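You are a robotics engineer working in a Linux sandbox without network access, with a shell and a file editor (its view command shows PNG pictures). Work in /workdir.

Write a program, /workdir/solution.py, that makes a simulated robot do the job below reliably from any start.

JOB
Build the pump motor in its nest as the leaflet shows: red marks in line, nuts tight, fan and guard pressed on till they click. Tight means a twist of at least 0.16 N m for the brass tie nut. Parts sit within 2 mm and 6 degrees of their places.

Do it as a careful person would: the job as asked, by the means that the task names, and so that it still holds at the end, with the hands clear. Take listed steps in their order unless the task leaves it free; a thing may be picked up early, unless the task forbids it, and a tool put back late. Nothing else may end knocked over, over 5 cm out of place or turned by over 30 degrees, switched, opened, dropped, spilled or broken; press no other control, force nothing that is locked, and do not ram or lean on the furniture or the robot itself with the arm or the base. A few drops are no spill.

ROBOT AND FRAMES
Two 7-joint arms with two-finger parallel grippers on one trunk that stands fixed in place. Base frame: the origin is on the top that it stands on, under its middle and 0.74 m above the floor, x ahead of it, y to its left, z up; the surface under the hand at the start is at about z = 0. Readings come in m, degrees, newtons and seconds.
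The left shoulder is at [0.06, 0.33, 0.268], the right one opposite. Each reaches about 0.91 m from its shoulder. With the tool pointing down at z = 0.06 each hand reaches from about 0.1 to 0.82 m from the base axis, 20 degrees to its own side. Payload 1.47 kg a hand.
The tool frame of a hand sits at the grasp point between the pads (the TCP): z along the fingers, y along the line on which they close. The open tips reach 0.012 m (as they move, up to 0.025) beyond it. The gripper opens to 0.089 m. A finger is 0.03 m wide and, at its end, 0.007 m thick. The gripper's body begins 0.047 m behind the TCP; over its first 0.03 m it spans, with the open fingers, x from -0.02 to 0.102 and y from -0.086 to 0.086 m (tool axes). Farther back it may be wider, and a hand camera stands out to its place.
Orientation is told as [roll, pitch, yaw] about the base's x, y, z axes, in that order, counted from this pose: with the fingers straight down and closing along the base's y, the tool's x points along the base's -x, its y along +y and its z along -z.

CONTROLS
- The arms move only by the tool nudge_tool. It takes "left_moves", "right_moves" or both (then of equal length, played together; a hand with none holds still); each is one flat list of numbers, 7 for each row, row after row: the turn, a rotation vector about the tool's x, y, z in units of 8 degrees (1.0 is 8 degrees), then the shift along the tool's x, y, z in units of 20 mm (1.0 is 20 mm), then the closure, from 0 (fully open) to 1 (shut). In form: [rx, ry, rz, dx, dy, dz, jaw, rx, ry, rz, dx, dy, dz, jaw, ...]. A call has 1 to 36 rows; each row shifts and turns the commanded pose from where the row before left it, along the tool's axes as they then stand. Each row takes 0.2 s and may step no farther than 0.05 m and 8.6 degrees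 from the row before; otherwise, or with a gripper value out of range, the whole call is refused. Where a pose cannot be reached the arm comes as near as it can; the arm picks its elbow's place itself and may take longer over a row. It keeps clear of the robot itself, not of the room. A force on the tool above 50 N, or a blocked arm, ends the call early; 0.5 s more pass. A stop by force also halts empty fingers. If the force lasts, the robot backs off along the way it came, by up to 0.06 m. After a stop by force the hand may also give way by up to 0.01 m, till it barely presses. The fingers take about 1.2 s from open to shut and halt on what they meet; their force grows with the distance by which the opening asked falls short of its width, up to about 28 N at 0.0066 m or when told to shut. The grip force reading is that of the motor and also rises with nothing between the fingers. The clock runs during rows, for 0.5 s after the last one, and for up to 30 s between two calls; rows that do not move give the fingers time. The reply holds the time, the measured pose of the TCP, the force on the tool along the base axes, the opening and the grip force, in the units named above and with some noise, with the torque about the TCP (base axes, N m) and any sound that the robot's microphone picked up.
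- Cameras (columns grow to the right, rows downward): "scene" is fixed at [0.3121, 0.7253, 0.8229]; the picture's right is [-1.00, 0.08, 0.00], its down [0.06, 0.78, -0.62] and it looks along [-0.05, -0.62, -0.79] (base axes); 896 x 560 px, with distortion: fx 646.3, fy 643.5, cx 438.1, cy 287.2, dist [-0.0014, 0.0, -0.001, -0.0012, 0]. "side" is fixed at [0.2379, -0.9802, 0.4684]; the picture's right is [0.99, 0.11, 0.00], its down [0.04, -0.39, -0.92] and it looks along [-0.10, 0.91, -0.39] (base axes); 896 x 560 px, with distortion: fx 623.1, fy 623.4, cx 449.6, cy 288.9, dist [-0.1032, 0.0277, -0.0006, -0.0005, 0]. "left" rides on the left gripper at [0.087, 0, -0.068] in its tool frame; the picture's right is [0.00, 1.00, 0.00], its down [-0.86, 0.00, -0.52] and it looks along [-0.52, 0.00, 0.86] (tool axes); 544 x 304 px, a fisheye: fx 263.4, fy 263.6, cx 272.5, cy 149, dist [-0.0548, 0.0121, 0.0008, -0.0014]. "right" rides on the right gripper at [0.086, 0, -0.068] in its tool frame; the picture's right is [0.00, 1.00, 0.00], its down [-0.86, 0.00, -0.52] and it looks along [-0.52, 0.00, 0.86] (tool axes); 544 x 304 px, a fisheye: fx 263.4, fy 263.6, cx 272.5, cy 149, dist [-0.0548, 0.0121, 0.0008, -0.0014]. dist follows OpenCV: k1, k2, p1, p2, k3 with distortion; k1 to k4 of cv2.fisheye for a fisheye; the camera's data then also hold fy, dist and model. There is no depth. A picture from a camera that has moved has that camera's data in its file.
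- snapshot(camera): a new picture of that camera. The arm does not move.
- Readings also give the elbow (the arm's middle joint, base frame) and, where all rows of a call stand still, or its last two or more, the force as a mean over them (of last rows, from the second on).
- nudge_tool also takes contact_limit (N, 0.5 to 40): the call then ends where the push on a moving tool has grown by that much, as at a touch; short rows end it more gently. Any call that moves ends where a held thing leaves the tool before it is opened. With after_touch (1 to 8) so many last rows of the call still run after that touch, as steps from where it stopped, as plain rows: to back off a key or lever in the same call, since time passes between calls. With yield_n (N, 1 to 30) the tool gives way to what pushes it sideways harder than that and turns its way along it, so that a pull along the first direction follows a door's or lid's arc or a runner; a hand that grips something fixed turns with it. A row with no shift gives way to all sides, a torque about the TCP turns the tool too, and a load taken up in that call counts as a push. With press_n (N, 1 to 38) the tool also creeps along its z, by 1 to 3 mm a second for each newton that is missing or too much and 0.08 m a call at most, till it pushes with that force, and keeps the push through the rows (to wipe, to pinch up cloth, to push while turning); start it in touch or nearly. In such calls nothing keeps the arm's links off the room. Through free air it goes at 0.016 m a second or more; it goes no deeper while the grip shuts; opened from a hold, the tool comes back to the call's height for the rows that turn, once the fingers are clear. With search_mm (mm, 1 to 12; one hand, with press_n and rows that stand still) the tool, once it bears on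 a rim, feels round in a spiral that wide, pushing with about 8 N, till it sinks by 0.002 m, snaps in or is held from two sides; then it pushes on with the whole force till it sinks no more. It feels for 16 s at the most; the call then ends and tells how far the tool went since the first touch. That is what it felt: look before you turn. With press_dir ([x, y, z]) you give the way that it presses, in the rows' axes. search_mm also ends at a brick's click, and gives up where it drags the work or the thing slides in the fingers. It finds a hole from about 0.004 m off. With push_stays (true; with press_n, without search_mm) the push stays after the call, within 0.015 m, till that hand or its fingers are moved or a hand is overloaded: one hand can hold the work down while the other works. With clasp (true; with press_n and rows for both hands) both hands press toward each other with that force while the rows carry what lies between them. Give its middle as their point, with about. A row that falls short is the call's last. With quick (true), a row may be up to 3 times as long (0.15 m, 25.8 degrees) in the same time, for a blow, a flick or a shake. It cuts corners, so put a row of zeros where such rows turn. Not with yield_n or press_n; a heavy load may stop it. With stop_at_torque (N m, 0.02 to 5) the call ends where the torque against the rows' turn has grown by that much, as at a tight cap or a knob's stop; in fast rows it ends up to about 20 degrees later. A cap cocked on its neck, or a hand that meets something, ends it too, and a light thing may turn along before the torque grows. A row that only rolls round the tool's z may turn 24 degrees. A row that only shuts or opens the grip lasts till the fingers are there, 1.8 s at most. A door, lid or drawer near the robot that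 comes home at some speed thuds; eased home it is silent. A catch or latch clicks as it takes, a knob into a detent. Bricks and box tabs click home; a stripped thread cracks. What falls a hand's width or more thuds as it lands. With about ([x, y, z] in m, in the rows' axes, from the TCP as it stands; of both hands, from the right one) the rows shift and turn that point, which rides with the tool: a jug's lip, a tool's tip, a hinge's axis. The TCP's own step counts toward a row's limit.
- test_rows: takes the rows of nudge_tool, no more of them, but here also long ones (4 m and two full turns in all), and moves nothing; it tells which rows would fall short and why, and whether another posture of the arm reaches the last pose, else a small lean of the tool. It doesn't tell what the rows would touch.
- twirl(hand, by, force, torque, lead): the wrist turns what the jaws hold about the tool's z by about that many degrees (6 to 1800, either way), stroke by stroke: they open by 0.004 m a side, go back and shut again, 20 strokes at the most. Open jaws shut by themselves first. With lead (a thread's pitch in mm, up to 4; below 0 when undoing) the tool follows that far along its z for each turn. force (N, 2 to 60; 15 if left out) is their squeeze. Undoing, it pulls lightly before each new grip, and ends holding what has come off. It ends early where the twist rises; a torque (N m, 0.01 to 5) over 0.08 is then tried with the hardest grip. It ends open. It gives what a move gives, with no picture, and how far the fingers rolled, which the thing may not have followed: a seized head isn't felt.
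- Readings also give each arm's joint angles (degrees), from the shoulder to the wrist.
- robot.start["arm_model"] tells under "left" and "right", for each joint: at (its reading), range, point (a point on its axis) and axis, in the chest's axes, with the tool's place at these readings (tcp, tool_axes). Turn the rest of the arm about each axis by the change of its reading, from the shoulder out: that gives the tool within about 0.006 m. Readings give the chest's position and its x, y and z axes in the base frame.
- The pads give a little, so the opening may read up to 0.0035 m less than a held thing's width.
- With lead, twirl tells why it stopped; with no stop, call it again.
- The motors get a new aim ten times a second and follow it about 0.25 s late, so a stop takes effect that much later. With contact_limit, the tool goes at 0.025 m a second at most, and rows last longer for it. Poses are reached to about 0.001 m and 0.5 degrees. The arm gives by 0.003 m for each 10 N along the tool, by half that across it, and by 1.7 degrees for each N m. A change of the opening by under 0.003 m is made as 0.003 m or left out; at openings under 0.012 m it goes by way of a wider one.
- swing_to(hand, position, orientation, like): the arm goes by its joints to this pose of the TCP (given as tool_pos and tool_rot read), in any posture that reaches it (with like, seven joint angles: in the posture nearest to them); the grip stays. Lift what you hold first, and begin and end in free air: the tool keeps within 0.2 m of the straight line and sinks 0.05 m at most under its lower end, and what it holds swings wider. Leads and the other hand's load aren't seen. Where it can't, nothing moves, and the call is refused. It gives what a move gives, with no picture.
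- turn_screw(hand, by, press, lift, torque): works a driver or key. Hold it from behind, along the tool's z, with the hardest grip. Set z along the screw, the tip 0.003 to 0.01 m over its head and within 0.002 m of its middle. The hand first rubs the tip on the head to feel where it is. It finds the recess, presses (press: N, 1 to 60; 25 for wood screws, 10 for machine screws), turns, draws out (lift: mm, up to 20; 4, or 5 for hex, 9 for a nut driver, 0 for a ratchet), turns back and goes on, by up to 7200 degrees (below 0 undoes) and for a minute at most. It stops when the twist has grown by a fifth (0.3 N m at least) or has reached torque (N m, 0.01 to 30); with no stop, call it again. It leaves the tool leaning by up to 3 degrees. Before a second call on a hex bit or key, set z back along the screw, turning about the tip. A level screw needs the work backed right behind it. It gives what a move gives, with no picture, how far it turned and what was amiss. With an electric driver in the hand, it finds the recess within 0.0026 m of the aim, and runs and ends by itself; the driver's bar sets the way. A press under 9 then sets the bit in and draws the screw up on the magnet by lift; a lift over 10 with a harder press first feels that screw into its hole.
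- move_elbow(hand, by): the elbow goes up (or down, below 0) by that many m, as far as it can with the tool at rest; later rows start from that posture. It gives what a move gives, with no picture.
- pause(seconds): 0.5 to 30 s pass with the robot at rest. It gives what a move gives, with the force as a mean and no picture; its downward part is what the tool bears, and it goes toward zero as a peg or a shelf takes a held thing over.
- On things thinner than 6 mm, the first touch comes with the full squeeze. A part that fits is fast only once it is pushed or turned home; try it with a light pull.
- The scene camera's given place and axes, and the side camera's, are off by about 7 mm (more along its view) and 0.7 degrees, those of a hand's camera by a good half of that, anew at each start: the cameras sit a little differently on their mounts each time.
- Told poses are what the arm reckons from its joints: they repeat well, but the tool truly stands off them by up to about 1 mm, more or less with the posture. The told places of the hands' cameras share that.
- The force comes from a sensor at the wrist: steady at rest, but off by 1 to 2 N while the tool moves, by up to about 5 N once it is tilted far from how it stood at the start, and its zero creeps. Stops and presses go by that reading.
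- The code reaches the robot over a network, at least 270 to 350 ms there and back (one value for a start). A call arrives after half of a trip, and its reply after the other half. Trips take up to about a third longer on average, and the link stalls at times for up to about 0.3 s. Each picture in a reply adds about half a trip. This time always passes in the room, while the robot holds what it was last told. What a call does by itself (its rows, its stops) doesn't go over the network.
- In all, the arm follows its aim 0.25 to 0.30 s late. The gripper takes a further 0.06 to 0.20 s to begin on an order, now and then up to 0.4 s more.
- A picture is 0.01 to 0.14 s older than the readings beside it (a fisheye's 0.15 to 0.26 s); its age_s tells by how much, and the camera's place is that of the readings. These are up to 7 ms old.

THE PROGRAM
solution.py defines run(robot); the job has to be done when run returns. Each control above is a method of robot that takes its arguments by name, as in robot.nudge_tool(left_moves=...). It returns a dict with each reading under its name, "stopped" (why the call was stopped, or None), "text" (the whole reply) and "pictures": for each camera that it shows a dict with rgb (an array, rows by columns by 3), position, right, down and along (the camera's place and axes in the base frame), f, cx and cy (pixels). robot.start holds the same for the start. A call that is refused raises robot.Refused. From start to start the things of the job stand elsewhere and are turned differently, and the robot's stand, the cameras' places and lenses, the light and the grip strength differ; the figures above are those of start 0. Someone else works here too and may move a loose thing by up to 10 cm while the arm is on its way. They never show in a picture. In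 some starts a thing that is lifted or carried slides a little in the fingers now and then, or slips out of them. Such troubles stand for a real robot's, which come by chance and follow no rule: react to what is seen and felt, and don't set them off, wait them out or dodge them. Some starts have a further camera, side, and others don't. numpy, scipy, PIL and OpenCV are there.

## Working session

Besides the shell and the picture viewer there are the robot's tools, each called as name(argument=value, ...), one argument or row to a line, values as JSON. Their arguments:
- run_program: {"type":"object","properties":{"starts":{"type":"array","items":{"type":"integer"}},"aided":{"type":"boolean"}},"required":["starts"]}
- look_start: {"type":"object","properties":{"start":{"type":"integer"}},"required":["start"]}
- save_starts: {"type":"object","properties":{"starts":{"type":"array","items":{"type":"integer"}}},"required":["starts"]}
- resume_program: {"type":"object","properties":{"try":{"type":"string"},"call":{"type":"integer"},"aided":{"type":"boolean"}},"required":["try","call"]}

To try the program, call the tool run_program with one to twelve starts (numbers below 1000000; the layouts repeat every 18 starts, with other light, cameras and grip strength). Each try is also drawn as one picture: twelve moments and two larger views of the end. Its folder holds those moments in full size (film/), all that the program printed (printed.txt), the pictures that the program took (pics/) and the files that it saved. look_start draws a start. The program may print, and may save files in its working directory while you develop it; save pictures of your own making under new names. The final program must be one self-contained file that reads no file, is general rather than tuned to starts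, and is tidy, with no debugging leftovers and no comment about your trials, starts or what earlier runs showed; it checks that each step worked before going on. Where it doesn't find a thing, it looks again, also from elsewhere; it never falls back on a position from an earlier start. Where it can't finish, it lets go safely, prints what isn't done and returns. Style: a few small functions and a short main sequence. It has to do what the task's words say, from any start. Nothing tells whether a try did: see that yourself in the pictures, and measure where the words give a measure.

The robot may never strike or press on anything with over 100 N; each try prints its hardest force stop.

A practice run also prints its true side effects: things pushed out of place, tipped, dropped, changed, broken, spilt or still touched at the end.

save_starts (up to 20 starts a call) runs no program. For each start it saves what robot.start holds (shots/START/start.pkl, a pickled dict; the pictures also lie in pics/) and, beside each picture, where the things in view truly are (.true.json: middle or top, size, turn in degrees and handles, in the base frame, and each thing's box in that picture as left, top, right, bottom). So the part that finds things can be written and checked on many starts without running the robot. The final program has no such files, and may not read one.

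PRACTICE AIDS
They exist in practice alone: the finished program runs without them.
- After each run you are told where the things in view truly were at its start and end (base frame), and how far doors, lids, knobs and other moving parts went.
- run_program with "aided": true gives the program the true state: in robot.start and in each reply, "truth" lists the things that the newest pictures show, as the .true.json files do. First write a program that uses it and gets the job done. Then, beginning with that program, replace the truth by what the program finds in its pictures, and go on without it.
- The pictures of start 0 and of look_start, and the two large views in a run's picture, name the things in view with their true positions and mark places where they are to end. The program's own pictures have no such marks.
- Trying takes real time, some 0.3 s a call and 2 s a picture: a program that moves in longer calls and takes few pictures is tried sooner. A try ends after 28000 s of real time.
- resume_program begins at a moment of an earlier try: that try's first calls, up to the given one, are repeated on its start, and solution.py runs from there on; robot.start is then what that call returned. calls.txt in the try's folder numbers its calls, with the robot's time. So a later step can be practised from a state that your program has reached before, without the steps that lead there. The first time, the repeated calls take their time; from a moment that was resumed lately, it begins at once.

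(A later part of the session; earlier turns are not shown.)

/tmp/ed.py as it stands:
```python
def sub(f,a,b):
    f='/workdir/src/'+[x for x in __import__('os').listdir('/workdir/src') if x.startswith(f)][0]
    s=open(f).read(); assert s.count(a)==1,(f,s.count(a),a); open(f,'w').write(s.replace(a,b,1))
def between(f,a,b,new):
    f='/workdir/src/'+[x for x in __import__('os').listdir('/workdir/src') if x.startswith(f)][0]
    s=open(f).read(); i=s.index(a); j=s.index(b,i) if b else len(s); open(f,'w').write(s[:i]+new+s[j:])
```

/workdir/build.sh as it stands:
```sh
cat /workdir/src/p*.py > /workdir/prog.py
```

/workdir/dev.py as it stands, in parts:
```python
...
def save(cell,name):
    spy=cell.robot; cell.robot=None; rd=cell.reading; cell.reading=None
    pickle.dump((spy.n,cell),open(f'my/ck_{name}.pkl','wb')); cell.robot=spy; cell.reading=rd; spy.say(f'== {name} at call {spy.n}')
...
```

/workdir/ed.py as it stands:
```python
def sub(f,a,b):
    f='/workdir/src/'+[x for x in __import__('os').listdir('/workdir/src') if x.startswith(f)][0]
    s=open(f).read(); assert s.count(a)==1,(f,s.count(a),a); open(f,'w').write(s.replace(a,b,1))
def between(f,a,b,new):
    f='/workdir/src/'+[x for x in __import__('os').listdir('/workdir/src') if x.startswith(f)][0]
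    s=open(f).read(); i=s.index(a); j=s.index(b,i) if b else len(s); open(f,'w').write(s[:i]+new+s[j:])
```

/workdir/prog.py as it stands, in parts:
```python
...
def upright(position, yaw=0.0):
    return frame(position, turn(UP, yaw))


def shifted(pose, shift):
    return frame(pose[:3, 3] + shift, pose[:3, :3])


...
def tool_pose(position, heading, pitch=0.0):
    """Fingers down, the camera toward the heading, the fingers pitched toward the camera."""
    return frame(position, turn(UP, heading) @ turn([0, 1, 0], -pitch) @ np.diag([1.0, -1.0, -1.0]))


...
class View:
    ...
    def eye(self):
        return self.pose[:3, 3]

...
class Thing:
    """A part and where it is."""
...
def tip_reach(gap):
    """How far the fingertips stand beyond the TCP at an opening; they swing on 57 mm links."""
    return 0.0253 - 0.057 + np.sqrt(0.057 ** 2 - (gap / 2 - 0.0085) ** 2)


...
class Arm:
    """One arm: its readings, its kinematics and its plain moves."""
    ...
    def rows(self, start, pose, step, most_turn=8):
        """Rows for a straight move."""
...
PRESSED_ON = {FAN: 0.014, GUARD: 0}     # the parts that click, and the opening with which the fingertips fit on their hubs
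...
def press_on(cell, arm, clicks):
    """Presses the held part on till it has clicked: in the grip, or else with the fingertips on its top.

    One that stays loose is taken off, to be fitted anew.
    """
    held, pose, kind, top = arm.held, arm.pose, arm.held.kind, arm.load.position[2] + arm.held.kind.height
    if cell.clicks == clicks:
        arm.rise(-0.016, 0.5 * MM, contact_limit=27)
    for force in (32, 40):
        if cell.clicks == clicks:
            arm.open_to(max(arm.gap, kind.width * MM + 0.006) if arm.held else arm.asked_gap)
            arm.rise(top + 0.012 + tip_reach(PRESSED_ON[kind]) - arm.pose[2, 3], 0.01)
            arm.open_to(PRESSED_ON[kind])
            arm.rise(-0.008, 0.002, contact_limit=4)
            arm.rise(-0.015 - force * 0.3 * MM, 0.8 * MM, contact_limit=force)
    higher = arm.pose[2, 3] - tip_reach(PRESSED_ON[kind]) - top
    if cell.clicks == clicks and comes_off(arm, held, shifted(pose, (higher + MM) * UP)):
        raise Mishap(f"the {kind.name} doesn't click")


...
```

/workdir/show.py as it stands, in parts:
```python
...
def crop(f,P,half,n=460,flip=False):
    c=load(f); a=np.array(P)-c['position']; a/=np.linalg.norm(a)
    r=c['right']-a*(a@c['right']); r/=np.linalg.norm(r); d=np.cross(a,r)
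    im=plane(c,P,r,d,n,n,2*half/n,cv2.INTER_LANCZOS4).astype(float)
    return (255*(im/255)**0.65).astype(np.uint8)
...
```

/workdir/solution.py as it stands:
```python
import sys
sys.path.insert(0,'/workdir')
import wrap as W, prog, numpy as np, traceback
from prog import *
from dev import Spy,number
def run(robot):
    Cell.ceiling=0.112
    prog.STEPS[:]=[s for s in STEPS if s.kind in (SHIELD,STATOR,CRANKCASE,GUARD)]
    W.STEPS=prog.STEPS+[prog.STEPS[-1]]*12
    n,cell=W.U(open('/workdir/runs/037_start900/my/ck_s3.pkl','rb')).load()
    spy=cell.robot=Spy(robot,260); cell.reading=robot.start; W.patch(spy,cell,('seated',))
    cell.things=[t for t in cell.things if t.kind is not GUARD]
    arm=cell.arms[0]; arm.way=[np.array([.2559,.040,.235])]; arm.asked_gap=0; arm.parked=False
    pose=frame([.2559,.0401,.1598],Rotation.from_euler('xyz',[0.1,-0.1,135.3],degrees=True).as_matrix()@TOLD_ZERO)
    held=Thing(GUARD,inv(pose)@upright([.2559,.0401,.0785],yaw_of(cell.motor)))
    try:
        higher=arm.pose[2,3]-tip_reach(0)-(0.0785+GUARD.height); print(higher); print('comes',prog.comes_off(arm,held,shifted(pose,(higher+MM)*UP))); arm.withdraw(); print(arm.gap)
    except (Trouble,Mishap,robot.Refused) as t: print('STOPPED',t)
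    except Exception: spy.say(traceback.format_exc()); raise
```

resume_program(
  try="037_start900",
  call=260,
  aided=true,
)

```text
start 900: the program ran to its end; ended at 504 s after 8 calls; force stops 0; side effects: mo guard is still touched; picture: runs/039_start900/film.png
truly, at the start (base frame, m): end shield middle [0.269, 0.192, 0.039], turned -180.0 degrees; black-sealed bearing middle [0.226, 0.32, 0.004], turned -42.0 degrees; black-sealed bearing middle [0.314, 0.334, 0.004], turned 141.0 degrees; small stator middle [0.408, 0.412, 0.023], turned -8.0 degrees; small rotor middle [0.349, 0.119, 0.053], turned 116.0 degrees; brass spacer middle [0.168, 0.384, 0.008], turned -127.0 degrees; flanged crankcase middle [0.106, 0.085, 0.023], turned -82.0 degrees; weighted eccentric middle [0.264, -0.411, 0.008], turned 167.0 degrees; red-sealed bearing middle [0.235, -0.261, 0.004], turned 129.0 degrees; piston rod middle [0.178, -0.459, 0.01], turned -143.0 degrees; blue collar middle [0.327, -0.168, 0.005], turned -54.0 degrees; brass tie nut middle [0.031, -0.24, 0.007], turned -6.0 degrees; brass tie nut middle [0.134, -0.105, 0.007], turned -85.0 degrees; white fan middle [0.38, -0.003, 0.007], turned -35.0 degrees; four-legged guard middle [0.116, 0.196, 0.033], turned 159.0 degrees; pump motor leaflet middle [0.595, 0.134, 0.133], turned -77.0 degrees
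truly, at the end (base frame, m): end shield middle [0.255, 0.039, 0.049], turned 90.0 degrees; black-sealed bearing middle [0.226, 0.32, 0.004], turned -42.0 degrees; black-sealed bearing middle [0.314, 0.334, 0.004], turned 141.0 degrees; small stator middle [0.255, 0.039, 0.041], turned -22.0 degrees; small rotor middle [0.349, 0.119, 0.053], turned 116.0 degrees; brass spacer middle [0.168, 0.384, 0.008], turned -127.0 degrees; flanged crankcase middle [0.255, 0.048, 0.074], turned -90.0 degrees; weighted eccentric middle [0.264, -0.411, 0.008], turned 167.0 degrees; red-sealed bearing middle [0.235, -0.261, 0.004], turned 129.0 degrees; piston rod middle [0.178, -0.459, 0.01], turned -143.0 degrees; blue collar middle [0.327, -0.168, 0.005], turned -54.0 degrees; brass tie nut middle [0.031, -0.24, 0.007], turned -6.0 degrees; brass tie nut middle [0.134, -0.105, 0.007], turned -85.0 degrees; white fan middle [0.38, -0.003, 0.007], turned -35.0 degrees; four-legged guard middle [0.258, 0.04, 0.185], turned 178.0 degrees; pump motor leaflet middle [0.595, 0.134, 0.133], turned -77.0 degrees
-0.0025626649476406804
comes True
0.024
```

```bash
cd /workdir; cut -c1-200 runs/039_start900/log.txt
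```

```text
261 489.6 nudge l  p[260.8 33.3 174.7] r[0.1 0.6 135.6] F[0.3 0.4 0.1] g0.0  
262 491.5 nudge l  p[260.9 33.1 175.0] r[0.1 0.6 135.6] F[0.24 0.17 0.1] g48.4  
263 492.6 nudge l  p[255.8 40.8 174.5] r[0.1 -0.1 135.1] F[0.2 0.3 -0.1] g48.4  
264 495.2 nudge l contact=4 p[256.4 40.1 159.0] r[0.1 -0.1 135.6] F[0.1 0.0 0.3] g48.4  
265 497.2 nudge l  p[256.4 40.2 159.1] r[0.1 -0.1 135.6] F[-0.04 -0.07 0.56] g24.0  
266 500.8 nudge l contact=4 p[256.3 40.2 170.7] r[0.1 -0.1 135.6] F[-0.1 -0.1 -0.1] g24.0  
267 501.8 nudge l  p[255.5 40.9 173.9] r[0.1 -0.1 135.6] F[0.3 0.1 -0.4] g24.0  
268 503.6 nudge l  p[256.3 40.5 235.2] r[0.1 -0.1 135.6] F[0.2 0.1 -0.4] g24.0  
```

```bash
cd /workdir && sh build.sh && cp prog.py solution.py && awk 'length>130' solution.py; diff solution_036.py solution.py; grep -n -E "^(import|from) |open\(|pickle" solution.py; python -c "import solution"
```

```text
1927c1927
<     slack = 5 if step.kind in PRESSED_ON else 2.5
---
>     slack = 5 if step.kind is FAN else 2.5
2021a2022,2034
> def comes_off(arm, held, goal):
>     """Grips a part that may sit cocked, and pulls lightly. Tells whether it follows."""
>     arm.rise(0.008, 0.004)
>     arm.open_to(held.kind.width * MM + 0.024)
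>     arm.move(frame([*goal[:2, 3], arm.pose[2, 3]], goal[:3, :3]))
>     if not grip_again(arm, Thing(held.kind, arm.pose @ held.pose), goal):
>         raise Trouble(f"the {held.kind.name} neither clicks nor can be gripped")
>     if not arm.rise(0.012, MM, contact_limit=4)["stopped"]:
>         return True
>     arm.move(goal, MM, contact_limit=4)
>     return False
> 
> 
2023,2024c2036,2040
<     """Presses the held part on till it has clicked: in the grip, or else with the fingertips on its top."""
<     kind, top = arm.held.kind, arm.load.position[2] + arm.held.kind.height
---
>     """Presses the held part on till it has clicked: in the grip, or else with the fingertips on its top.
> 
>     One that stays loose is taken off, to be fitted anew.
>     """
>     held, pose, kind, top = arm.held, arm.pose, arm.held.kind, arm.load.position[2] + arm.held.kind.height
2034,2035c2050,2052
<     if cell.clicks == clicks:
<         raise Trouble(f"the {kind.name} doesn't click")
---
>     higher = arm.pose[2, 3] - tip_reach(PRESSED_ON[kind]) - top
>     if cell.clicks == clicks and comes_off(arm, held, shifted(pose, (higher + MM) * UP)):
>         raise Mishap(f"the {kind.name} doesn't click")
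2:import copy
3:import functools
4:import itertools
5:import re
6:from dataclasses import dataclass, field, replace
8:import cv2
9:import numpy as np
10:from numpy.linalg import inv, norm
11:from scipy import ndimage
12:from scipy.spatial.transform import Rotation
```

run_program(
  starts=[205,206,207,208,209,210,211,212,213,214],
  aided=false,
)

```text
start 205: the program ran to its end; ended at 2752 s after 1249 calls; force stops 0; side effects: none; picture: runs/040_start205/film.png
truly, at the start (base frame, m): end shield middle [0.478, 0.266, 0.039], turned 118.0 degrees; black-sealed bearing middle [0.207, -0.053, 0.004], turned -168.0 degrees; black-sealed bearing middle [0.254, 0.346, 0.004], turned 140.0 degrees; small stator middle [0.246, 0.166, 0.023], turned -140.0 degrees; small rotor middle [0.079, 0.039, 0.053], turned 126.0 degrees; brass spacer middle [0.032, 0.123, 0.008], turned 42.0 degrees; flanged crankcase middle [0.413, -0.295, 0.023], turned 34.0 degrees; weighted eccentric middle [0.289, -0.223, 0.015], turned 155.0 degrees; red-sealed bearing middle [0.394, -0.091, 0.004], turned -44.0 degrees; piston rod middle [0.277, -0.415, 0.01], turned -90.0 degrees; blue collar middle [0.152, -0.297, 0.005], turned 119.0 degrees; brass tie nut middle [0.485, -0.411, 0.007], turned -156.0 degrees; brass tie nut middle [0.157, -0.212, 0.007], turned 17.0 degrees; white fan middle [0.134, -0.089, 0.007], turned 27.0 degrees; four-legged guard middle [0.427, 0.043, 0.033], turned -37.0 degrees; pump motor leaflet middle [0.605, -0.13, 0.133], turned -91.0 degrees
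truly, at the end (base frame, m): end shield middle [0.256, -0.161, 0.049], turned 89.0 degrees; black-sealed bearing middle [0.256, -0.161, 0.076], turned -152.0 degrees; black-sealed bearing middle [0.256, -0.161, 0.025], turned 134.0 degrees; small stator middle [0.256, -0.161, 0.041], turned -66.0 degrees; small rotor middle [0.256, -0.161, 0.07], turned 96.0 degrees; brass spacer middle [0.256, -0.161, 0.064], turned 130.0 degrees; flanged crankcase middle [0.256, -0.152, 0.074], turned -92.0 degrees; weighted eccentric middle [0.256, -0.165, 0.088], turned -89.0 degrees; red-sealed bearing middle [0.256, -0.158, 0.092], turned -29.0 degrees; piston rod middle [0.257, -0.138, 0.092], turned -91.0 degrees; blue collar middle [0.256, -0.161, 0.101], turned 131.0 degrees; brass tie nut middle [0.3, -0.162, 0.085], turned -156.0 degrees; brass tie nut middle [0.212, -0.16, 0.085], turned 11.0 degrees; white fan middle [0.256, -0.161, 0.113], turned 42.0 degrees; four-legged guard middle [0.256, -0.161, 0.107], turned -95.0 degrees; silver outlet head middle [0.255, 0.74, 0.011], turned -90.0 degrees
Trying again at 705 s: the eccentric is not where it was.
Trying again at 880 s: the fingers didn't close on the eccentric.
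Trying again at 1691 s: the brass tie nut is not where it was.
Trying again at 2258 s: the eccentric lies otherwise than it seemed.
The pump motor is built.

start 206: the program ran to its end; ended at 1715 s after 782 calls; force stops 0; side effects: mo guard is still touched; picture: runs/040_start206/film.png
truly, at the start (base frame, m): end shield middle [0.092, 0.182, 0.039], turned -161.0 degrees; black-sealed bearing middle [0.167, 0.019, 0.004], turned -26.0 degrees; black-sealed bearing middle [0.361, -0.175, 0.004], turned 166.0 degrees; small stator middle [0.298, 0.105, 0.023], turned -16.0 degrees; small rotor middle [0.365, 0.119, 0.053], turned -180.0 degrees; brass spacer middle [0.286, 0.191, 0.008], turned -171.0 degrees; flanged crankcase middle [0.092, -0.559, 0.023], turned -145.0 degrees; weighted eccentric middle [0.386, -0.408, 0.008], turned -108.0 degrees; red-sealed bearing middle [0.155, -0.068, 0.004], turned -161.0 degrees; piston rod middle [0.224, -0.609, 0.01], turned 99.0 degrees; blue collar middle [0.28, -0.351, 0.005], turned -21.0 degrees; brass tie nut middle [0.154, -0.272, 0.007], turned 87.0 degrees; brass tie nut middle [0.365, -0.219, 0.007], turned -176.0 degrees; white fan middle [0.227, 0.27, 0.007], turned 10.0 degrees; four-legged guard middle [0.369, 0.241, 0.033], turned 155.0 degrees; pump motor leaflet middle [0.585, -0.176, 0.133], turned -100.0 degrees
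truly, at the end (base frame, m): end shield middle [0.021, 0.75, 0.274], turned -98.0 degrees; black-sealed bearing middle [0.021, 0.75, 0.25], turned 67.0 degrees; black-sealed bearing middle [0.021, 0.749, 0.301], turned -8.0 degrees; small stator middle [0.021, 0.75, 0.267], turned 95.0 degrees; small rotor middle [0.021, 0.749, 0.295], turned -50.0 degrees; flanged crankcase middle [0.02, 0.74, 0.299], turned 82.0 degrees; weighted eccentric middle [0.022, 0.753, 0.314], turned 82.0 degrees; red-sealed bearing middle [0.021, 0.746, 0.317], turned 25.0 degrees; piston rod middle [0.018, 0.727, 0.317], turned 82.0 degrees; blue collar middle [0.022, 0.749, 0.326], turned -165.0 degrees; brass tie nut middle [-0.021, 0.755, 0.311], turned -179.0 degrees; brass tie nut middle [0.066, 0.743, 0.309], turned 61.0 degrees; white fan middle [0.023, 0.749, 0.339], turned 140.0 degrees; four-legged guard middle [0.022, 0.748, 0.332], turned -97.0 degrees; silver outlet head middle [0.255, 0.74, 0.011], turned -90.0 degrees
Trying again at 305 s: the fingers didn't get round the end shield.
Stopped: the guard doesn't sit right. Not fitted: guard.

start 207: the program ran to its end; ended at 1700 s after 775 calls; force stops 0; side effects: none; picture: runs/040_start207/film.png
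truly, at the start (base frame, m): end shield middle [0.125, 0.118, 0.039], turned -14.0 degrees; black-sealed bearing middle [0.223, 0.411, 0.004], turned -39.0 degrees; black-sealed bearing middle [0.138, 0.244, 0.004], turned -28.0 degrees; small stator middle [0.37, 0.494, 0.023], turned 75.0 degrees; small rotor middle [0.431, 0.294, 0.053], turned -74.0 degrees; brass spacer middle [0.316, 0.259, 0.008], turned 50.0 degrees; flanged crankcase middle [0.14, -0.036, 0.023], turned -80.0 degrees; weighted eccentric middle [0.243, -0.206, 0.008], turned -29.0 degrees; red-sealed bearing middle [0.367, 0.058, 0.004], turned -167.0 degrees; piston rod middle [0.019, -0.153, 0.01], turned 131.0 degrees; blue collar middle [0.389, -0.426, 0.005], turned -120.0 degrees; brass tie nut middle [0.396, -0.077, 0.007], turned 75.0 degrees; brass tie nut middle [0.345, -0.187, 0.007], turned -44.0 degrees; white fan middle [0.223, 0.259, 0.007], turned 101.0 degrees; four-legged guard middle [0.251, 0.158, 0.033], turned -129.0 degrees; pump motor leaflet middle [0.594, 0.028, 0.133], turned -87.0 degrees
truly, at the end (base frame, m): end shield middle [0.255, 0.041, 0.049], turned -91.0 degrees; black-sealed bearing middle [0.255, 0.04, 0.025], turned -69.0 degrees; black-sealed bearing middle [0.255, 0.041, 0.076], turned 73.0 degrees; small stator middle [0.255, 0.041, 0.041], turned 32.0 degrees; small rotor middle [0.255, 0.04, 0.07], turned -133.0 degrees; brass spacer middle [0.255, 0.041, 0.064], turned 7.0 degrees; flanged crankcase middle [0.255, 0.05, 0.074], turned -92.0 degrees; weighted eccentric middle [0.255, 0.037, 0.088], turned -89.0 degrees; red-sealed bearing middle [0.255, 0.044, 0.092], turned -150.0 degrees; piston rod middle [0.256, 0.064, 0.092],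 turned -91.0 degrees; blue collar middle [0.255, 0.041, 0.101], turned -45.0 degrees; brass tie nut middle [0.299, 0.04, 0.085], turned 12.0 degrees; brass tie nut middle [0.211, 0.041, 0.085], turned 18.0 degrees; white fan middle [0.255, 0.04, 0.113], turned 83.0 degrees; four-legged guard middle [0.255, 0.041, 0.107], turned -91.0 degrees; electric cross screwdriver middle [0.261, -1.06, 0.159], turned -90.0 degrees
The pump motor is built.

start 208: the program ran to its end; ended at 1721 s after 823 calls; force stops 0; side effects: none; picture: runs/040_start208/film.png
truly, at the start (base frame, m): end shield middle [0.434, -0.189, 0.039], turned 153.0 degrees; black-sealed bearing middle [0.133, -0.208, 0.004], turned 122.0 degrees; black-sealed bearing middle [0.293, 0.006, 0.004], turned -105.0 degrees; small stator middle [0.1, -0.057, 0.023], turned 159.0 degrees; small rotor middle [0.21, -0.139, 0.053], turned 146.0 degrees; brass spacer middle [-0.043, -0.066, 0.008], turned 7.0 degrees; flanged crankcase middle [0.375, -0.332, 0.023], turned 53.0 degrees; weighted eccentric middle [0.286, -0.417, 0.008], turned 92.0 degrees; red-sealed bearing middle [0.243, -0.343, 0.004], turned 126.0 degrees; piston rod middle [0.533, -0.637, 0.01], turned 45.0 degrees; blue collar middle [0.478, -0.366, 0.005], turned 152.0 degrees; brass tie nut middle [0.508, -0.52, 0.007], turned 36.0 degrees; brass tie nut middle [0.717, -0.317, 0.007], turned 91.0 degrees; white fan middle [0.146, 0.265, 0.007], turned 172.0 degrees; four-legged guard middle [0.159, 0.09, 0.033], turned -33.0 degrees; pump motor leaflet middle [0.534, -0.003, 0.133], turned -54.0 degrees
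truly, at the end (base frame, m): end shield middle [0.294, -0.215, 0.049], turned 134.0 degrees; black-sealed bearing middle [0.294, -0.215, 0.025], turned 59.0 degrees; black-sealed bearing middle [0.294, -0.214, 0.076], turned -137.0 degrees; small stator middle [0.294, -0.215, 0.041], turned 114.0 degrees; small rotor middle [0.294, -0.215, 0.07], turned 164.0 degrees; brass spacer middle [0.294, -0.215, 0.064], turned 161.0 degrees; flanged crankcase middle [0.288, -0.208, 0.074], turned -47.0 degrees; weighted eccentric middle [0.297, -0.217, 0.088], turned -45.0 degrees; red-sealed bearing middle [0.292, -0.212, 0.092], turned 160.0 degrees; piston rod middle [0.279, -0.198, 0.092], turned -47.0 degrees; blue collar middle [0.294, -0.214, 0.101], turned -180.0 degrees; brass tie nut middle [0.262, -0.245, 0.085], turned 169.0 degrees; brass tie nut middle [0.326, -0.185, 0.085], turned 21.0 degrees; white fan middle [0.294, -0.215, 0.113], turned -20.0 degrees; four-legged guard middle [0.295, -0.215, 0.107], turned -47.0 degrees; pump motor leaflet middle [0.534, -0.003, 0.133], turned -54.0 degrees
The pump motor is built.

start 209: the program ran to its end; ended at 2193 s after 1041 calls; force stops 0; side effects: none; picture: runs/040_start209/film.png
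truly, at the start (base frame, m): end shield middle [0.0, 0.485, 0.039], turned -152.0 degrees; black-sealed bearing middle [0.306, 0.444, 0.004], turned 137.0 degrees; black-sealed bearing middle [0.043, 0.151, 0.004], turned -49.0 degrees; small stator middle [0.161, 0.511, 0.023], turned -160.0 degrees; small rotor middle [0.372, 0.387, 0.053], turned 160.0 degrees; brass spacer middle [-0.038, 0.241, 0.008], turned -90.0 degrees; flanged crankcase middle [0.347, 0.15, 0.023], turned 12.0 degrees; weighted eccentric middle [0.293, -0.215, 0.009], turned -123.0 degrees; red-sealed bearing middle [0.243, 0.067, 0.004], turned 160.0 degrees; piston rod middle [0.111, -0.095, 0.01], turned -132.0 degrees; blue collar middle [0.36, -0.083, 0.005], turned 159.0 degrees; brass tie nut middle [0.033, 0.243, 0.007], turned -141.0 degrees; brass tie nut middle [0.158, 0.037, 0.007], turned -139.0 degrees; white fan middle [0.292, 0.67, 0.007], turned -86.0 degrees; four-legged guard middle [0.214, 0.369, 0.033], turned 114.0 degrees; pump motor leaflet middle [0.542, 0.275, 0.133], turned -84.0 degrees
truly, at the end (base frame, m): end shield middle [0.206, 0.19, 0.049], turned 88.0 degrees; black-sealed bearing middle [0.206, 0.19, 0.076], turned 57.0 degrees; black-sealed bearing middle [0.206, 0.19, 0.025], turned -76.0 degrees; small stator middle [0.206, 0.19, 0.041], turned 150.0 degrees; small rotor middle [0.206, 0.19, 0.07], turned 106.0 degrees; flanged crankcase middle [0.207, 0.199, 0.074], turned -93.0 degrees; weighted eccentric middle [0.206, 0.186, 0.088], turned -92.0 degrees; red-sealed bearing middle [0.207, 0.193, 0.092], turned 174.0 degrees; piston rod middle [0.208, 0.212, 0.092], turned -93.0 degrees; blue collar middle [0.207, 0.19, 0.101], turned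 174.0 degrees; brass tie nut middle [0.25, 0.188, 0.085], turned -175.0 degrees; brass tie nut middle [0.162, 0.191, 0.085], turned -42.0 degrees; white fan middle [0.206, 0.19, 0.113], turned 169.0 degrees; four-legged guard middle [0.207, 0.19, 0.107], turned 89.0 degrees; electric cross screwdriver middle [0.211, -0.91, 0.159], turned -90.0 degrees; way bar (green end pushed in: it drives in; red: o middle [0.216, -0.91, 0.108], slid to -0.005 (shut -0.005, open 0.005)
truly, parts that move: way bar (green end pushed in: it drives in; red: o slides from -5 (shut) to 5 (open) mm: -5 at the start, -5 to -5 on the way, -5 at the end
Trying again at 896 s: the crankcase stuck short of its seat.
Trying again at 1637 s: the eccentric lies otherwise than it seemed.
The pump motor is built.

start 210: the program ran to its end; ended at 1655 s after 763 calls; force stops 0; side effects: none; picture: runs/040_start210/film.png
truly, at the start (base frame, m): end shield middle [0.159, -0.042, 0.039], turned 44.0 degrees; black-sealed bearing middle [0.239, 0.05, 0.004], turned -106.0 degrees; black-sealed bearing middle [0.409, 0.167, 0.004], turned 110.0 degrees; small stator middle [0.171, 0.289, 0.023], turned -142.0 degrees; small rotor middle [0.428, 0.076, 0.053], turned -37.0 degrees; brass spacer middle [0.351, 0.105, 0.008], turned 108.0 degrees; flanged crankcase middle [0.235, -0.37, 0.023], turned 84.0 degrees; weighted eccentric middle [0.385, -0.638, 0.008], turned -67.0 degrees; red-sealed bearing middle [0.381, -0.175, 0.004], turned 73.0 degrees; piston rod middle [0.366, -0.482, 0.01], turned -56.0 degrees; blue collar middle [0.203, -0.59, 0.005], turned 32.0 degrees; brass tie nut middle [0.257, -0.462, 0.007], turned -50.0 degrees; brass tie nut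 middle [0.227, -0.247, 0.007], turned -66.0 degrees; white fan middle [0.261, 0.245, 0.007], turned -175.0 degrees; four-legged guard middle [0.136, 0.106, 0.033], turned 103.0 degrees; pump motor leaflet middle [0.552, -0.215, 0.133], turned -91.0 degrees
truly, at the end (base frame, m): end shield middle [0.256, -0.16, 0.049], turned 88.0 degrees; black-sealed bearing middle [0.256, -0.159, 0.076], turned 84.0 degrees; small stator middle [0.255, -0.16, 0.041], turned -129.0 degrees; small rotor middle [0.256, -0.16, 0.07], turned -85.0 degrees; brass spacer middle [0.256, -0.16, 0.064], turned 74.0 degrees; flanged crankcase middle [0.256, -0.151, 0.074], turned -92.0 degrees; weighted eccentric middle [0.256, -0.163, 0.088], turned -88.0 degrees; red-sealed bearing middle [0.256, -0.156, 0.092], turned 92.0 degrees; piston rod middle [0.257, -0.136, 0.092], turned -92.0 degrees; blue collar middle [0.256, -0.159, 0.101], turned 138.0 degrees; brass tie nut middle [0.3, -0.161, 0.085], turned -72.0 degrees; brass tie nut middle [0.212, -0.158, 0.085], turned -29.0 degrees; white fan middle [0.256, -0.16, 0.113], turned 150.0 degrees; four-legged guard middle [0.256, -0.16, 0.107], turned 89.0 degrees; silver outlet head middle [0.255, 0.74, 0.011], turned -90.0 degrees
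The pump motor is built.

start 211: the program ran to its end; ended at 1927 s after 923 calls; force stops 0; side effects: none; picture: runs/040_start211/film.png
truly, at the start (base frame, m): end shield middle [0.531, 0.361, 0.039], turned -73.0 degrees; black-sealed bearing middle [0.321, 0.292, 0.004], turned -145.0 degrees; black-sealed bearing middle [0.256, 0.333, 0.004], turned -3.0 degrees; small stator middle [0.701, 0.292, 0.023], turned 75.0 degrees; small rotor middle [0.191, 0.052, 0.053], turned -80.0 degrees; brass spacer middle [0.17, 0.379, 0.008], turned 46.0 degrees; flanged crankcase middle [0.328, 0.053, 0.023], turned 152.0 degrees; weighted eccentric middle [-0.009, 0.121, 0.008], turned 148.0 degrees; red-sealed bearing middle [-0.095, -0.022, 0.004], turned 25.0 degrees; piston rod middle [0.18, 0.151, 0.01], turned -104.0 degrees; blue collar middle [0.143, -0.112, 0.005], turned -91.0 degrees; brass tie nut middle [0.404, 0.153, 0.007], turned 25.0 degrees; brass tie nut middle [0.162, 0.262, 0.007], turned 99.0 degrees; white fan middle [0.418, 0.396, 0.007], turned 136.0 degrees; four-legged guard middle [0.369, 0.51, 0.033], turned -108.0 degrees; pump motor leaflet middle [0.483, -0.056, 0.133], turned -130.0 degrees
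truly, at the end (base frame, m): end shield middle [0.279, 0.202, 0.049], turned -137.0 degrees; black-sealed bearing middle [0.279, 0.202, 0.076], turned 163.0 degrees; black-sealed bearing middle [0.278, 0.202, 0.025], turned 115.0 degrees; small stator middle [0.279, 0.202, 0.041], turned 56.0 degrees; small rotor middle [0.278, 0.202, 0.07], turned -51.0 degrees; brass spacer middle [0.278, 0.202, 0.064], turned -20.0 degrees; flanged crankcase middle [0.285, 0.208, 0.074], turned -137.0 degrees; weighted eccentric middle [0.276, 0.2, 0.088], turned -140.0 degrees; red-sealed bearing middle [0.281, 0.204, 0.092], turned 117.0 degrees; piston rod middle [0.296, 0.218, 0.092], turned -136.0 degrees; blue collar middle [0.279, 0.202, 0.101], turned -50.0 degrees; brass tie nut middle [0.249, 0.234, 0.085], turned 100.0 degrees; brass tie nut middle [0.309, 0.17, 0.085], turned 106.0 degrees; white fan middle [0.278, 0.202, 0.113], turned 91.0 degrees; four-legged guard middle [0.279, 0.202, 0.107], turned -136.0 degrees; pump motor leaflet middle [0.483, -0.056, 0.133], turned -130.0 degrees
Trying again at 435 s: the black-sealed bearing is not where it was.
Trying again at 717 s: the brass spacer slipped out of the fingers.
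Trying again at 1433 s: the red-sealed bearing had to be pushed into the open.
Trying again at 1535 s: the red-sealed bearing had to be pushed into the open.
The pump motor is built.

start 212: the program ran to its end; ended at 2216 s after 990 calls; force stops 0; side effects: none; picture: runs/040_start212/film.png
truly, at the start (base frame, m): end shield middle [0.002, 0.45, 0.039], turned -175.0 degrees; black-sealed bearing middle [0.351, 0.201, 0.004], turned -95.0 degrees; black-sealed bearing middle [0.054, 0.251, 0.004], turned 15.0 degrees; small stator middle [0.2, 0.384, 0.023], turned 96.0 degrees; small rotor middle [0.202, 0.051, 0.053], turned 65.0 degrees; brass spacer middle [0.332, 0.519, 0.008], turned -68.0 degrees; flanged crankcase middle [0.075, -0.124, 0.023], turned 82.0 degrees; weighted eccentric middle [0.212, -0.092, 0.008], turned -25.0 degrees; red-sealed bearing middle [0.282, -0.005, 0.004], turned 56.0 degrees; piston rod middle [0.337, -0.281, 0.01], turned -142.0 degrees; blue collar middle [0.159, -0.011, 0.005], turned 136.0 degrees; brass tie nut middle [0.126, 0.097, 0.007], turned -100.0 degrees; brass tie nut middle [0.046, 0.179, 0.007], turned -132.0 degrees; white fan middle [0.234, 0.289, 0.007], turned 86.0 degrees; four-legged guard middle [0.195, 0.555, 0.033], turned -120.0 degrees; pump motor leaflet middle [0.506, 0.171, 0.133], turned -87.0 degrees
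truly, at the end (base frame, m): end shield middle [0.205, 0.19, 0.049], turned -89.0 degrees; black-sealed bearing middle [0.205, 0.191, 0.076], turned -117.0 degrees; black-sealed bearing middle [0.205, 0.19, 0.025], turned 137.0 degrees; small stator middle [0.205, 0.19, 0.041], turned 53.0 degrees; small rotor middle [0.205, 0.191, 0.07], turned 111.0 degrees; brass spacer middle [0.206, 0.19, 0.064], turned -115.0 degrees; flanged crankcase middle [0.205, 0.199, 0.073], turned -89.0 degrees; weighted eccentric middle [0.206, 0.187, 0.088], turned -89.0 degrees; red-sealed bearing middle [0.205, 0.194, 0.092], turned 68.0 degrees; piston rod middle [0.205, 0.214, 0.092], turned -90.0 degrees; blue collar middle [0.206, 0.191, 0.101], turned 166.0 degrees; brass tie nut middle [0.161, 0.189, 0.085], turned -152.0 degrees; brass tie nut middle [0.249, 0.19, 0.085], turned -28.0 degrees; white fan middle [0.206, 0.191, 0.113], turned 61.0 degrees; four-legged guard middle [0.206, 0.19, 0.107], turned 180.0 degrees; electric cross screwdriver middle [0.211, -0.91, 0.159], turned -90.0 degrees
Trying again at 339 s: the fingers didn't get round the end shield.
Trying again at 602 s: no hand could grip the black-sealed bearing where it was.
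Trying again at 644 s: the left hand was held up on its way down.
Trying again at 684 s: the black-sealed bearing had to be pushed into the open.
Trying again at 1761 s: the eccentric is not where it was.
The pump motor is built.

start 213: the program ran to its end; ended at 2828 s after 1415 calls; force stops 0; side effects: none; picture: runs/040_start213/film.png
truly, at the start (base frame, m): end shield middle [0.189, -0.115, 0.039], turned 104.0 degrees; black-sealed bearing middle [0.019, -0.168, 0.004], turned -76.0 degrees; black-sealed bearing middle [0.273, 0.27, 0.004], turned 175.0 degrees; small stator middle [0.108, 0.065, 0.023], turned -4.0 degrees; small rotor middle [0.268, 0.137, 0.053], turned 98.0 degrees; brass spacer middle [0.233, 0.18, 0.008], turned 175.0 degrees; flanged crankcase middle [0.204, -0.556, 0.023], turned -103.0 degrees; weighted eccentric middle [0.174, -0.287, 0.008], turned -111.0 degrees; red-sealed bearing middle [0.356, -0.299, 0.004], turned -53.0 degrees; piston rod middle [0.281, -0.445, 0.01], turned -170.0 degrees; blue collar middle [0.197, -0.381, 0.005], turned -126.0 degrees; brass tie nut middle [-0.001, -0.414, 0.007], turned 170.0 degrees; brass tie nut middle [0.348, -0.526, 0.007], turned 165.0 degrees; white fan middle [-0.058, -0.166, 0.007], turned 140.0 degrees; four-legged guard middle [0.084, 0.221, 0.033], turned -147.0 degrees; pump motor leaflet middle [0.533, -0.264, 0.133], turned -84.0 degrees
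truly, at the end (base frame, m): end shield middle [0.206, -0.21, 0.049], turned 89.0 degrees; black-sealed bearing middle [0.206, -0.21, 0.025], turned 152.0 degrees; small stator middle [0.206, -0.209, 0.041], turned -92.0 degrees; small rotor middle [0.206, -0.209, 0.07], turned 86.0 degrees; brass spacer middle [0.207, -0.209, 0.064], turned 123.0 degrees; flanged crankcase middle [0.206, -0.201, 0.074], turned -91.0 degrees; weighted eccentric middle [0.207, -0.213, 0.088], turned -86.0 degrees; red-sealed bearing middle [0.207, -0.206, 0.092], turned -6.0 degrees; piston rod middle [0.207, -0.187, 0.092], turned -90.0 degrees; blue collar middle [0.207, -0.209, 0.101], turned -61.0 degrees; brass tie nut middle [0.25, -0.21, 0.085], turned -30.0 degrees; brass tie nut middle [0.162, -0.209, 0.085], turned 92.0 degrees; white fan middle [0.207, -0.209, 0.113], turned 61.0 degrees; four-legged guard middle [0.206, -0.21, 0.107], turned 92.0 degrees; silver outlet head middle [0.205, 0.69, 0.011], turned -90.0 degrees
Trying again at 692 s: the brass spacer slipped out of the fingers.
Trying again at 1180 s: the brass tie nut slipped out of the fingers.
Trying again at 1216 s: the brass tie nut slipped out of the fingers.
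Trying again at 1252 s: the brass tie nut slipped out of the fingers.
Trying again at 1274 s: the brass tie nut lies otherwise than it seemed.
Trying again at 1396 s: the brass tie nut slipped out of the fingers.
Trying again at 1424 s: the brass tie nut lies otherwise than it seemed.
Trying again at 1464 s: the brass tie nut slipped out of the fingers.
Trying again at 1495 s: the brass tie nut lies otherwise than it seemed.
Trying again at 1535 s: the brass tie nut slipped out of the fingers.
Trying again at 1568 s: the brass tie nut lies otherwise than it seemed.
Trying again at 1607 s: the brass tie nut slipped out of the fingers.
Trying again at 1634 s: the brass tie nut lies otherwise than it seemed.
Trying again at 2648 s: the fingers didn't get round the guard.
Trying again at 2666 s: the guard lies otherwise than it seemed.
Trying again at 2685 s: the guard lies otherwise than it seemed.
The pump motor is built.

start 214: the program ran to its end; ended at 2192 s after 1003 calls; force stops 0; side effects: none; picture: runs/040_start214/film.png
truly, at the start (base frame, m): end shield middle [0.17, 0.074, 0.039], turned 134.0 degrees; black-sealed bearing middle [0.382, -0.148, 0.004], turned -106.0 degrees; black-sealed bearing middle [0.028, -0.132, 0.004], turned -35.0 degrees; small stator middle [0.13, 0.193, 0.023], turned 79.0 degrees; small rotor middle [-0.089, -0.059, 0.053], turned 135.0 degrees; brass spacer middle [-0.085, 0.045, 0.008], turned 114.0 degrees; flanged crankcase middle [0.379, -0.426, 0.023], turned -56.0 degrees; weighted eccentric middle [0.44, -0.187, 0.018], turned -46.0 degrees; red-sealed bearing middle [0.312, -0.575, 0.004], turned 63.0 degrees; piston rod middle [0.587, -0.592, 0.01], turned 138.0 degrees; blue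 collar middle [0.333, -0.331, 0.005], turned 143.0 degrees; brass tie nut middle [0.425, -0.18, 0.007], turned 52.0 degrees; brass tie nut middle [0.503, -0.35, 0.007], turned -165.0 degrees; white fan middle [0.106, -0.214, 0.007], turned 172.0 degrees; four-legged guard middle [-0.023, 0.117, 0.033], turned 109.0 degrees; pump motor leaflet middle [0.508, -0.005, 0.133], turned -41.0 degrees
truly, at the end (base frame, m): end shield middle [0.294, -0.215, 0.049], turned 133.0 degrees; black-sealed bearing middle [0.294, -0.215, 0.076], turned -108.0 degrees; black-sealed bearing middle [0.294, -0.215, 0.025], turned -53.0 degrees; small stator middle [0.294, -0.215, 0.041], turned 47.0 degrees; small rotor middle [0.294, -0.215, 0.07], turned 61.0 degrees; brass spacer middle [0.293, -0.215, 0.064], turned 131.0 degrees; flanged crankcase middle [0.288, -0.209, 0.074], turned -47.0 degrees; weighted eccentric middle [0.297, -0.218, 0.088], turned -47.0 degrees; red-sealed bearing middle [0.291, -0.213, 0.092], turned 134.0 degrees; piston rod middle [0.278, -0.198, 0.092], turned -46.0 degrees; blue collar middle [0.294, -0.215, 0.101], turned 167.0 degrees; brass tie nut middle [0.262, -0.246, 0.085], turned 134.0 degrees; brass tie nut middle [0.326, -0.185, 0.085], turned 130.0 degrees; white fan middle [0.294, -0.215, 0.113], turned -138.0 degrees; four-legged guard middle [0.294, -0.215, 0.107], turned 48.0 degrees; pump motor leaflet middle [0.508, -0.005, 0.133], turned -41.0 degrees
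Trying again at 2083 s: the guard is not where it was.
The pump motor is built.
```

```bash
cd /workdir; python - <<'E'
L=[l.split() for l in open('runs/040_start206/calls.txt') if l[0].isdigit()][-30:]
print(' '.join('%s:%s%.1f'%(b[0],{'nudge_tool':'','snapshot':'S','swing_to':'W','test_rows':'T'}.get(b[3],b[3]),float(b[1])-float(a[1])) for a,b in zip(L,L[1:])))
from PIL import Image
import glob
r='runs/040_start206/'
fs=sorted(glob.glob(r+'pics/*.png'),key=lambda f:int(f.split('/')[-1].split('_')[0]))[-4:]
print(fs)
W=Image.new('RGB',(1280,1120))
for i,f in enumerate(fs): W.paste(Image.open(f).resize((640,358),Image.LANCZOS),(640*(i%2),360*(i//2)))
W.paste(Image.open(r+'film.png').crop((0,600,1280,1000)),(0,720)); W.save('v/a.png')
E
```

```text
754:1.7 755:1.9 756:1.5 757:1.8 758:T0.3 759:6.5 760:W1.7 761:T0.3 762:1.1 763:S0.4 764:3.1 765:1.0 766:S0.4 767:3.0 768:20.1 769:7.0 770:2.7 771:1.6 772:1.6 773:1.5 774:6.9 775:2.0 776:1.8 777:1.1 778:S0.4 779:1.5 780:S0.4 781:W3.2 782:W2.6
['runs/040_start206/pics/825_left.png', 'runs/040_start206/pics/828_left.png', 'runs/040_start206/pics/840_left.png', 'runs/040_start206/pics/842_left.png']
```

View /workdir/v/a.png

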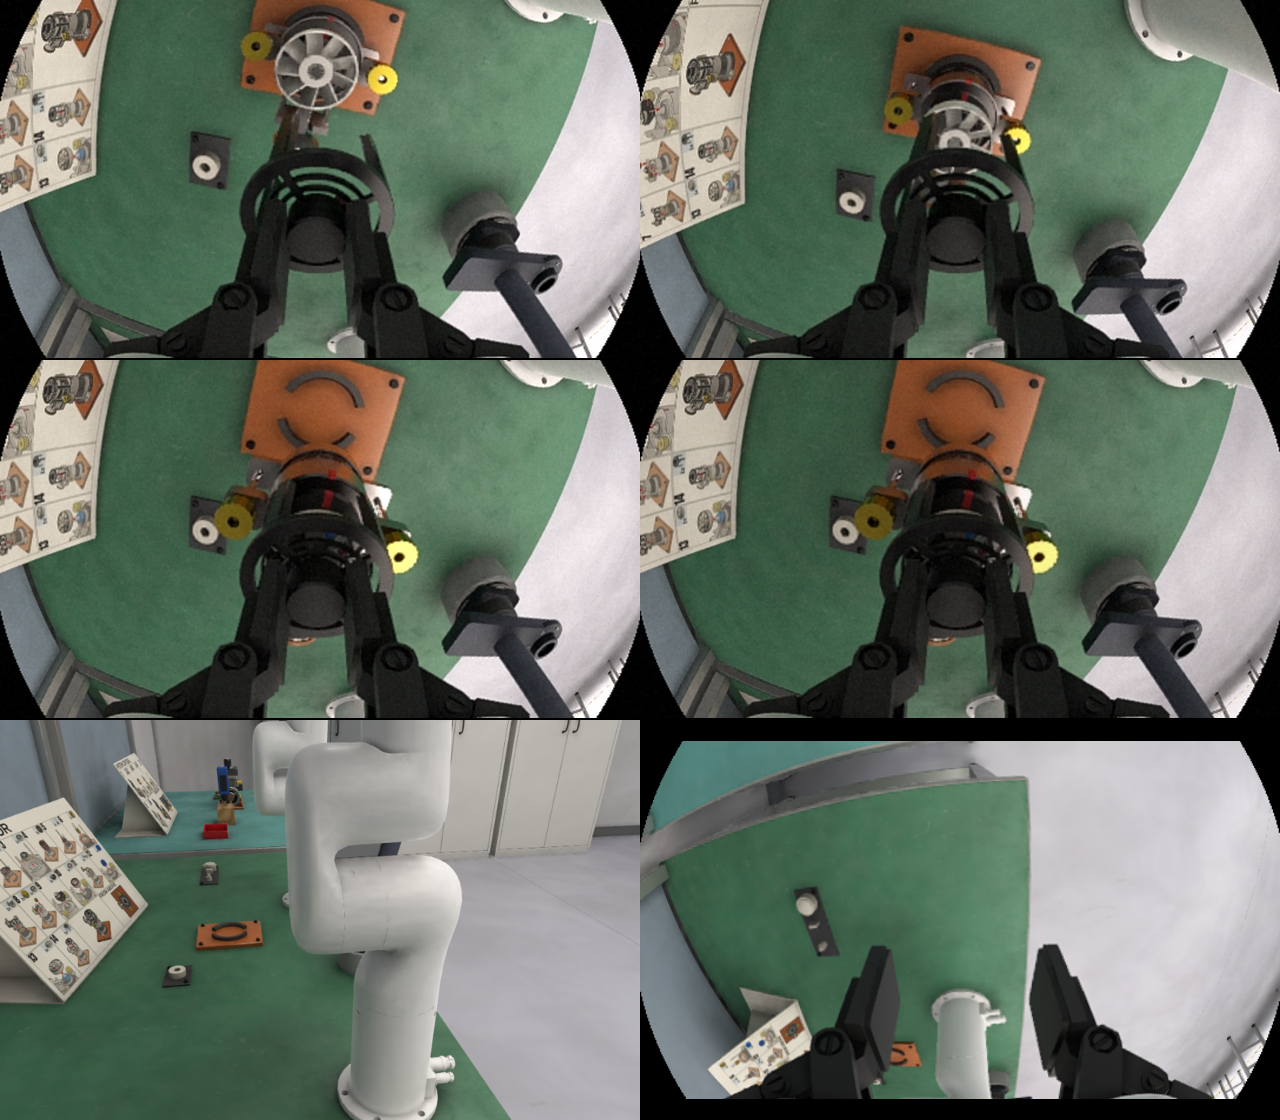

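```bash
cd /workdir && for r in 031_start177 027_start150 027_start145 031_start176; do echo == $r; grep -A3 "contact=27" runs/$r/log.txt | tail -4 | cut -c1-200; done; grep -n "def rows" -A12 solution.py | head -16
```

```text
== 031_start177
955 1948.4 nudge l contact=27 p[204.1 -211.5 155.4] r[-0.1 0.2 164.6] F[-3.7 8.1 21.0] g23.8  heard: snap
956 1951.1 nudge l  p[203.5 -210.3 155.1] r[0.0 0.2 164.6] F[-0.08 1.01 0.34] g29.6  
957 1953.0 nudge l  p[206.3 -208.6 211.5] r[-0.3 -0.1 164.6] F[-0.1 0.8 0.2] g29.6  
958 1954.1 nudge l  p[206.6 -211.1 226.1] r[-0.3 -0.1 164.6] F[0.0 0.5 0.0] g29.6  
== 027_start150
836 1730.6 nudge l contact=27 p[257.1 -112.9 155.3] r[-0.2 0.3 118.1] F[-0.7 6.8 24.4] g23.7  heard: snap
837 1733.5 nudge l  p[257.0 -111.6 155.2] r[-0.1 0.1 118.2] F[0.95 -0.05 0.62] g29.7  
838 1735.4 nudge l  p[254.7 -110.4 211.2] r[0.0 -0.3 117.7] F[0.7 -0.2 0.5] g29.7  
839 1736.5 nudge l  p[257.0 -110.0 225.8] r[0.0 -0.3 117.7] F[0.8 -0.1 0.6] g29.7  
== 027_start145
736 1557.6 nudge l contact=27 p[256.4 -163.3 156.9] r[0.8 0.7 147.3] F[-1.1 7.6 21.8] g23.6  heard: snap
737 1559.9 nudge l  p[255.7 -161.9 156.6] r[1.0 0.8 147.3] F[0.59 0.67 0.44] g29.5  
738 1561.8 nudge l  p[255.2 -159.9 212.6] r[0.7 0.2 147.3] F[0.6 0.1 0.0] g29.5 q[57 12 12 106 -2 62 37] 
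739 1562.9 nudge l  p[255.7 -160.6 225.5] r[0.7 0.2 147.3] F[0.5 -0.1 0.0] g29.5 q[57 11 12 104 -2 64 37] 
== 031_start176
862 2014.3 nudge l contact=27 p[206.3 190.9 154.7] r[-0.2 -0.1 179.0] F[-3.1 -1.8 1.4] g24.0  heard: snap | stopped in row 28 (left hand): the force on the tool changed by as much as was asked; the co
863 2015.6 nudge l  p[207.2 191.6 155.2] r[-0.2 -0.1 179.0] F[-1.36 -1.05 0.64] g29.5  
864 2017.5 nudge l  p[206.6 192.1 226.4] r[-0.2 0.0 179.0] F[-0.7 -0.6 0.3] g29.5  
865 2019.0 nudge l  p[162.1 193.1 225.3] r[-0.2 0.1 179.0] F[-0.5 -0.4 0.3] g29.5  
918:    def rows(self, start, pose, step, most_turn=8):
919-        """Rows for a straight move."""
920-        shift = pose[:3, 3] - start[:3, 3]
921-        spin = np.degrees(cv2.Rodrigues(start[:3, :3].T @ pose[:3, :3])[0][:, 0])
922-        count = int(np.clip(np.ceil(norm(shift) / step), max(1, np.ceil(norm(spin) / most_turn)), 30))
923-        rows, axes = [], start[:3, :3]
924-        for _ in range(count):
925-            rows += [*(spin / count / 8), *(axes.T @ shift / count / 0.02), self.closure]
926-            axes = axes @ turn(spin / count, 1)
927-        return [float(value) for value in rows]
928-
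929-    @property
930-    def closure(self):
--
945:    def rows_through(self, poses, *row):
946-        return [value for start, end in itertools.pairwise(poses) for value in self.rows(start, end, *row)]
```

```bash
cd /workdir && cp solution.py solution_040.py && python - <<'E'
from ed import *
sub('p8_','''            arm.rise(top + 0.012 + tip_reach(PRESSED_ON[kind]) - arm.pose[2, 3], 0.01)
''','''            for _ in range(2):      # a press may leave the arm's aim deeper than the hand, so that one rise falls short
                arm.rise(top + 0.012 + tip_reach(PRESSED_ON[kind]) - arm.pose[2, 3], 0.01)
''')
E
sh build.sh && cp prog.py solution.py && diff solution_040.py solution.py; awk 'length>130' solution.py; python - <<'E'
import importlib, numpy as np
from types import SimpleNamespace as NS
for name in ('solution_040','solution'):
    m=importlib.import_module(name); cell=NS(clicks=0)
    class A:
        aim=floor=0.155; gap=asked_gap=0.024; presses=0
        held=m.Thing(m.GUARD,np.eye(4)); load=m.Thing(m.GUARD,m.upright([0,0,0.0755]))
        pose=property(lambda s:m.tool_pose([0.25,0,max(s.aim,s.floor)],0))
        def rise(s,h,step=0.04,**o):
            m.Arm.rows(NS(closure=0.5),s.pose,m.shifted(s.pose,h*m.UP),step); s.aim+=h
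            cell.clicks+=o.get('contact_limit')==32
        def open_to(s,g):
            s.held=None
            if g==0: print(name,'tips over the knob when shutting: %.1f mm'%((s.pose[2,3]-m.tip_reach(0)-0.1415)*1e3))
    m.press_on(cell,A(),0)
print(len(m.Arm.rows(NS(closure=0.5),np.eye(4),np.eye(4),0.01)))
E
```

```text
2046c2046,2047
<             arm.rise(top + 0.012 + tip_reach(PRESSED_ON[kind]) - arm.pose[2, 3], 0.01)
---
>             for _ in range(2):      # a press may leave the arm's aim deeper than the hand, so that one rise falls short
>                 arm.rise(top + 0.012 + tip_reach(PRESSED_ON[kind]) - arm.pose[2, 3], 0.01)
solution_040 tips over the knob when shutting: -4.0 mm
solution tips over the knob when shutting: 12.0 mm
7
```

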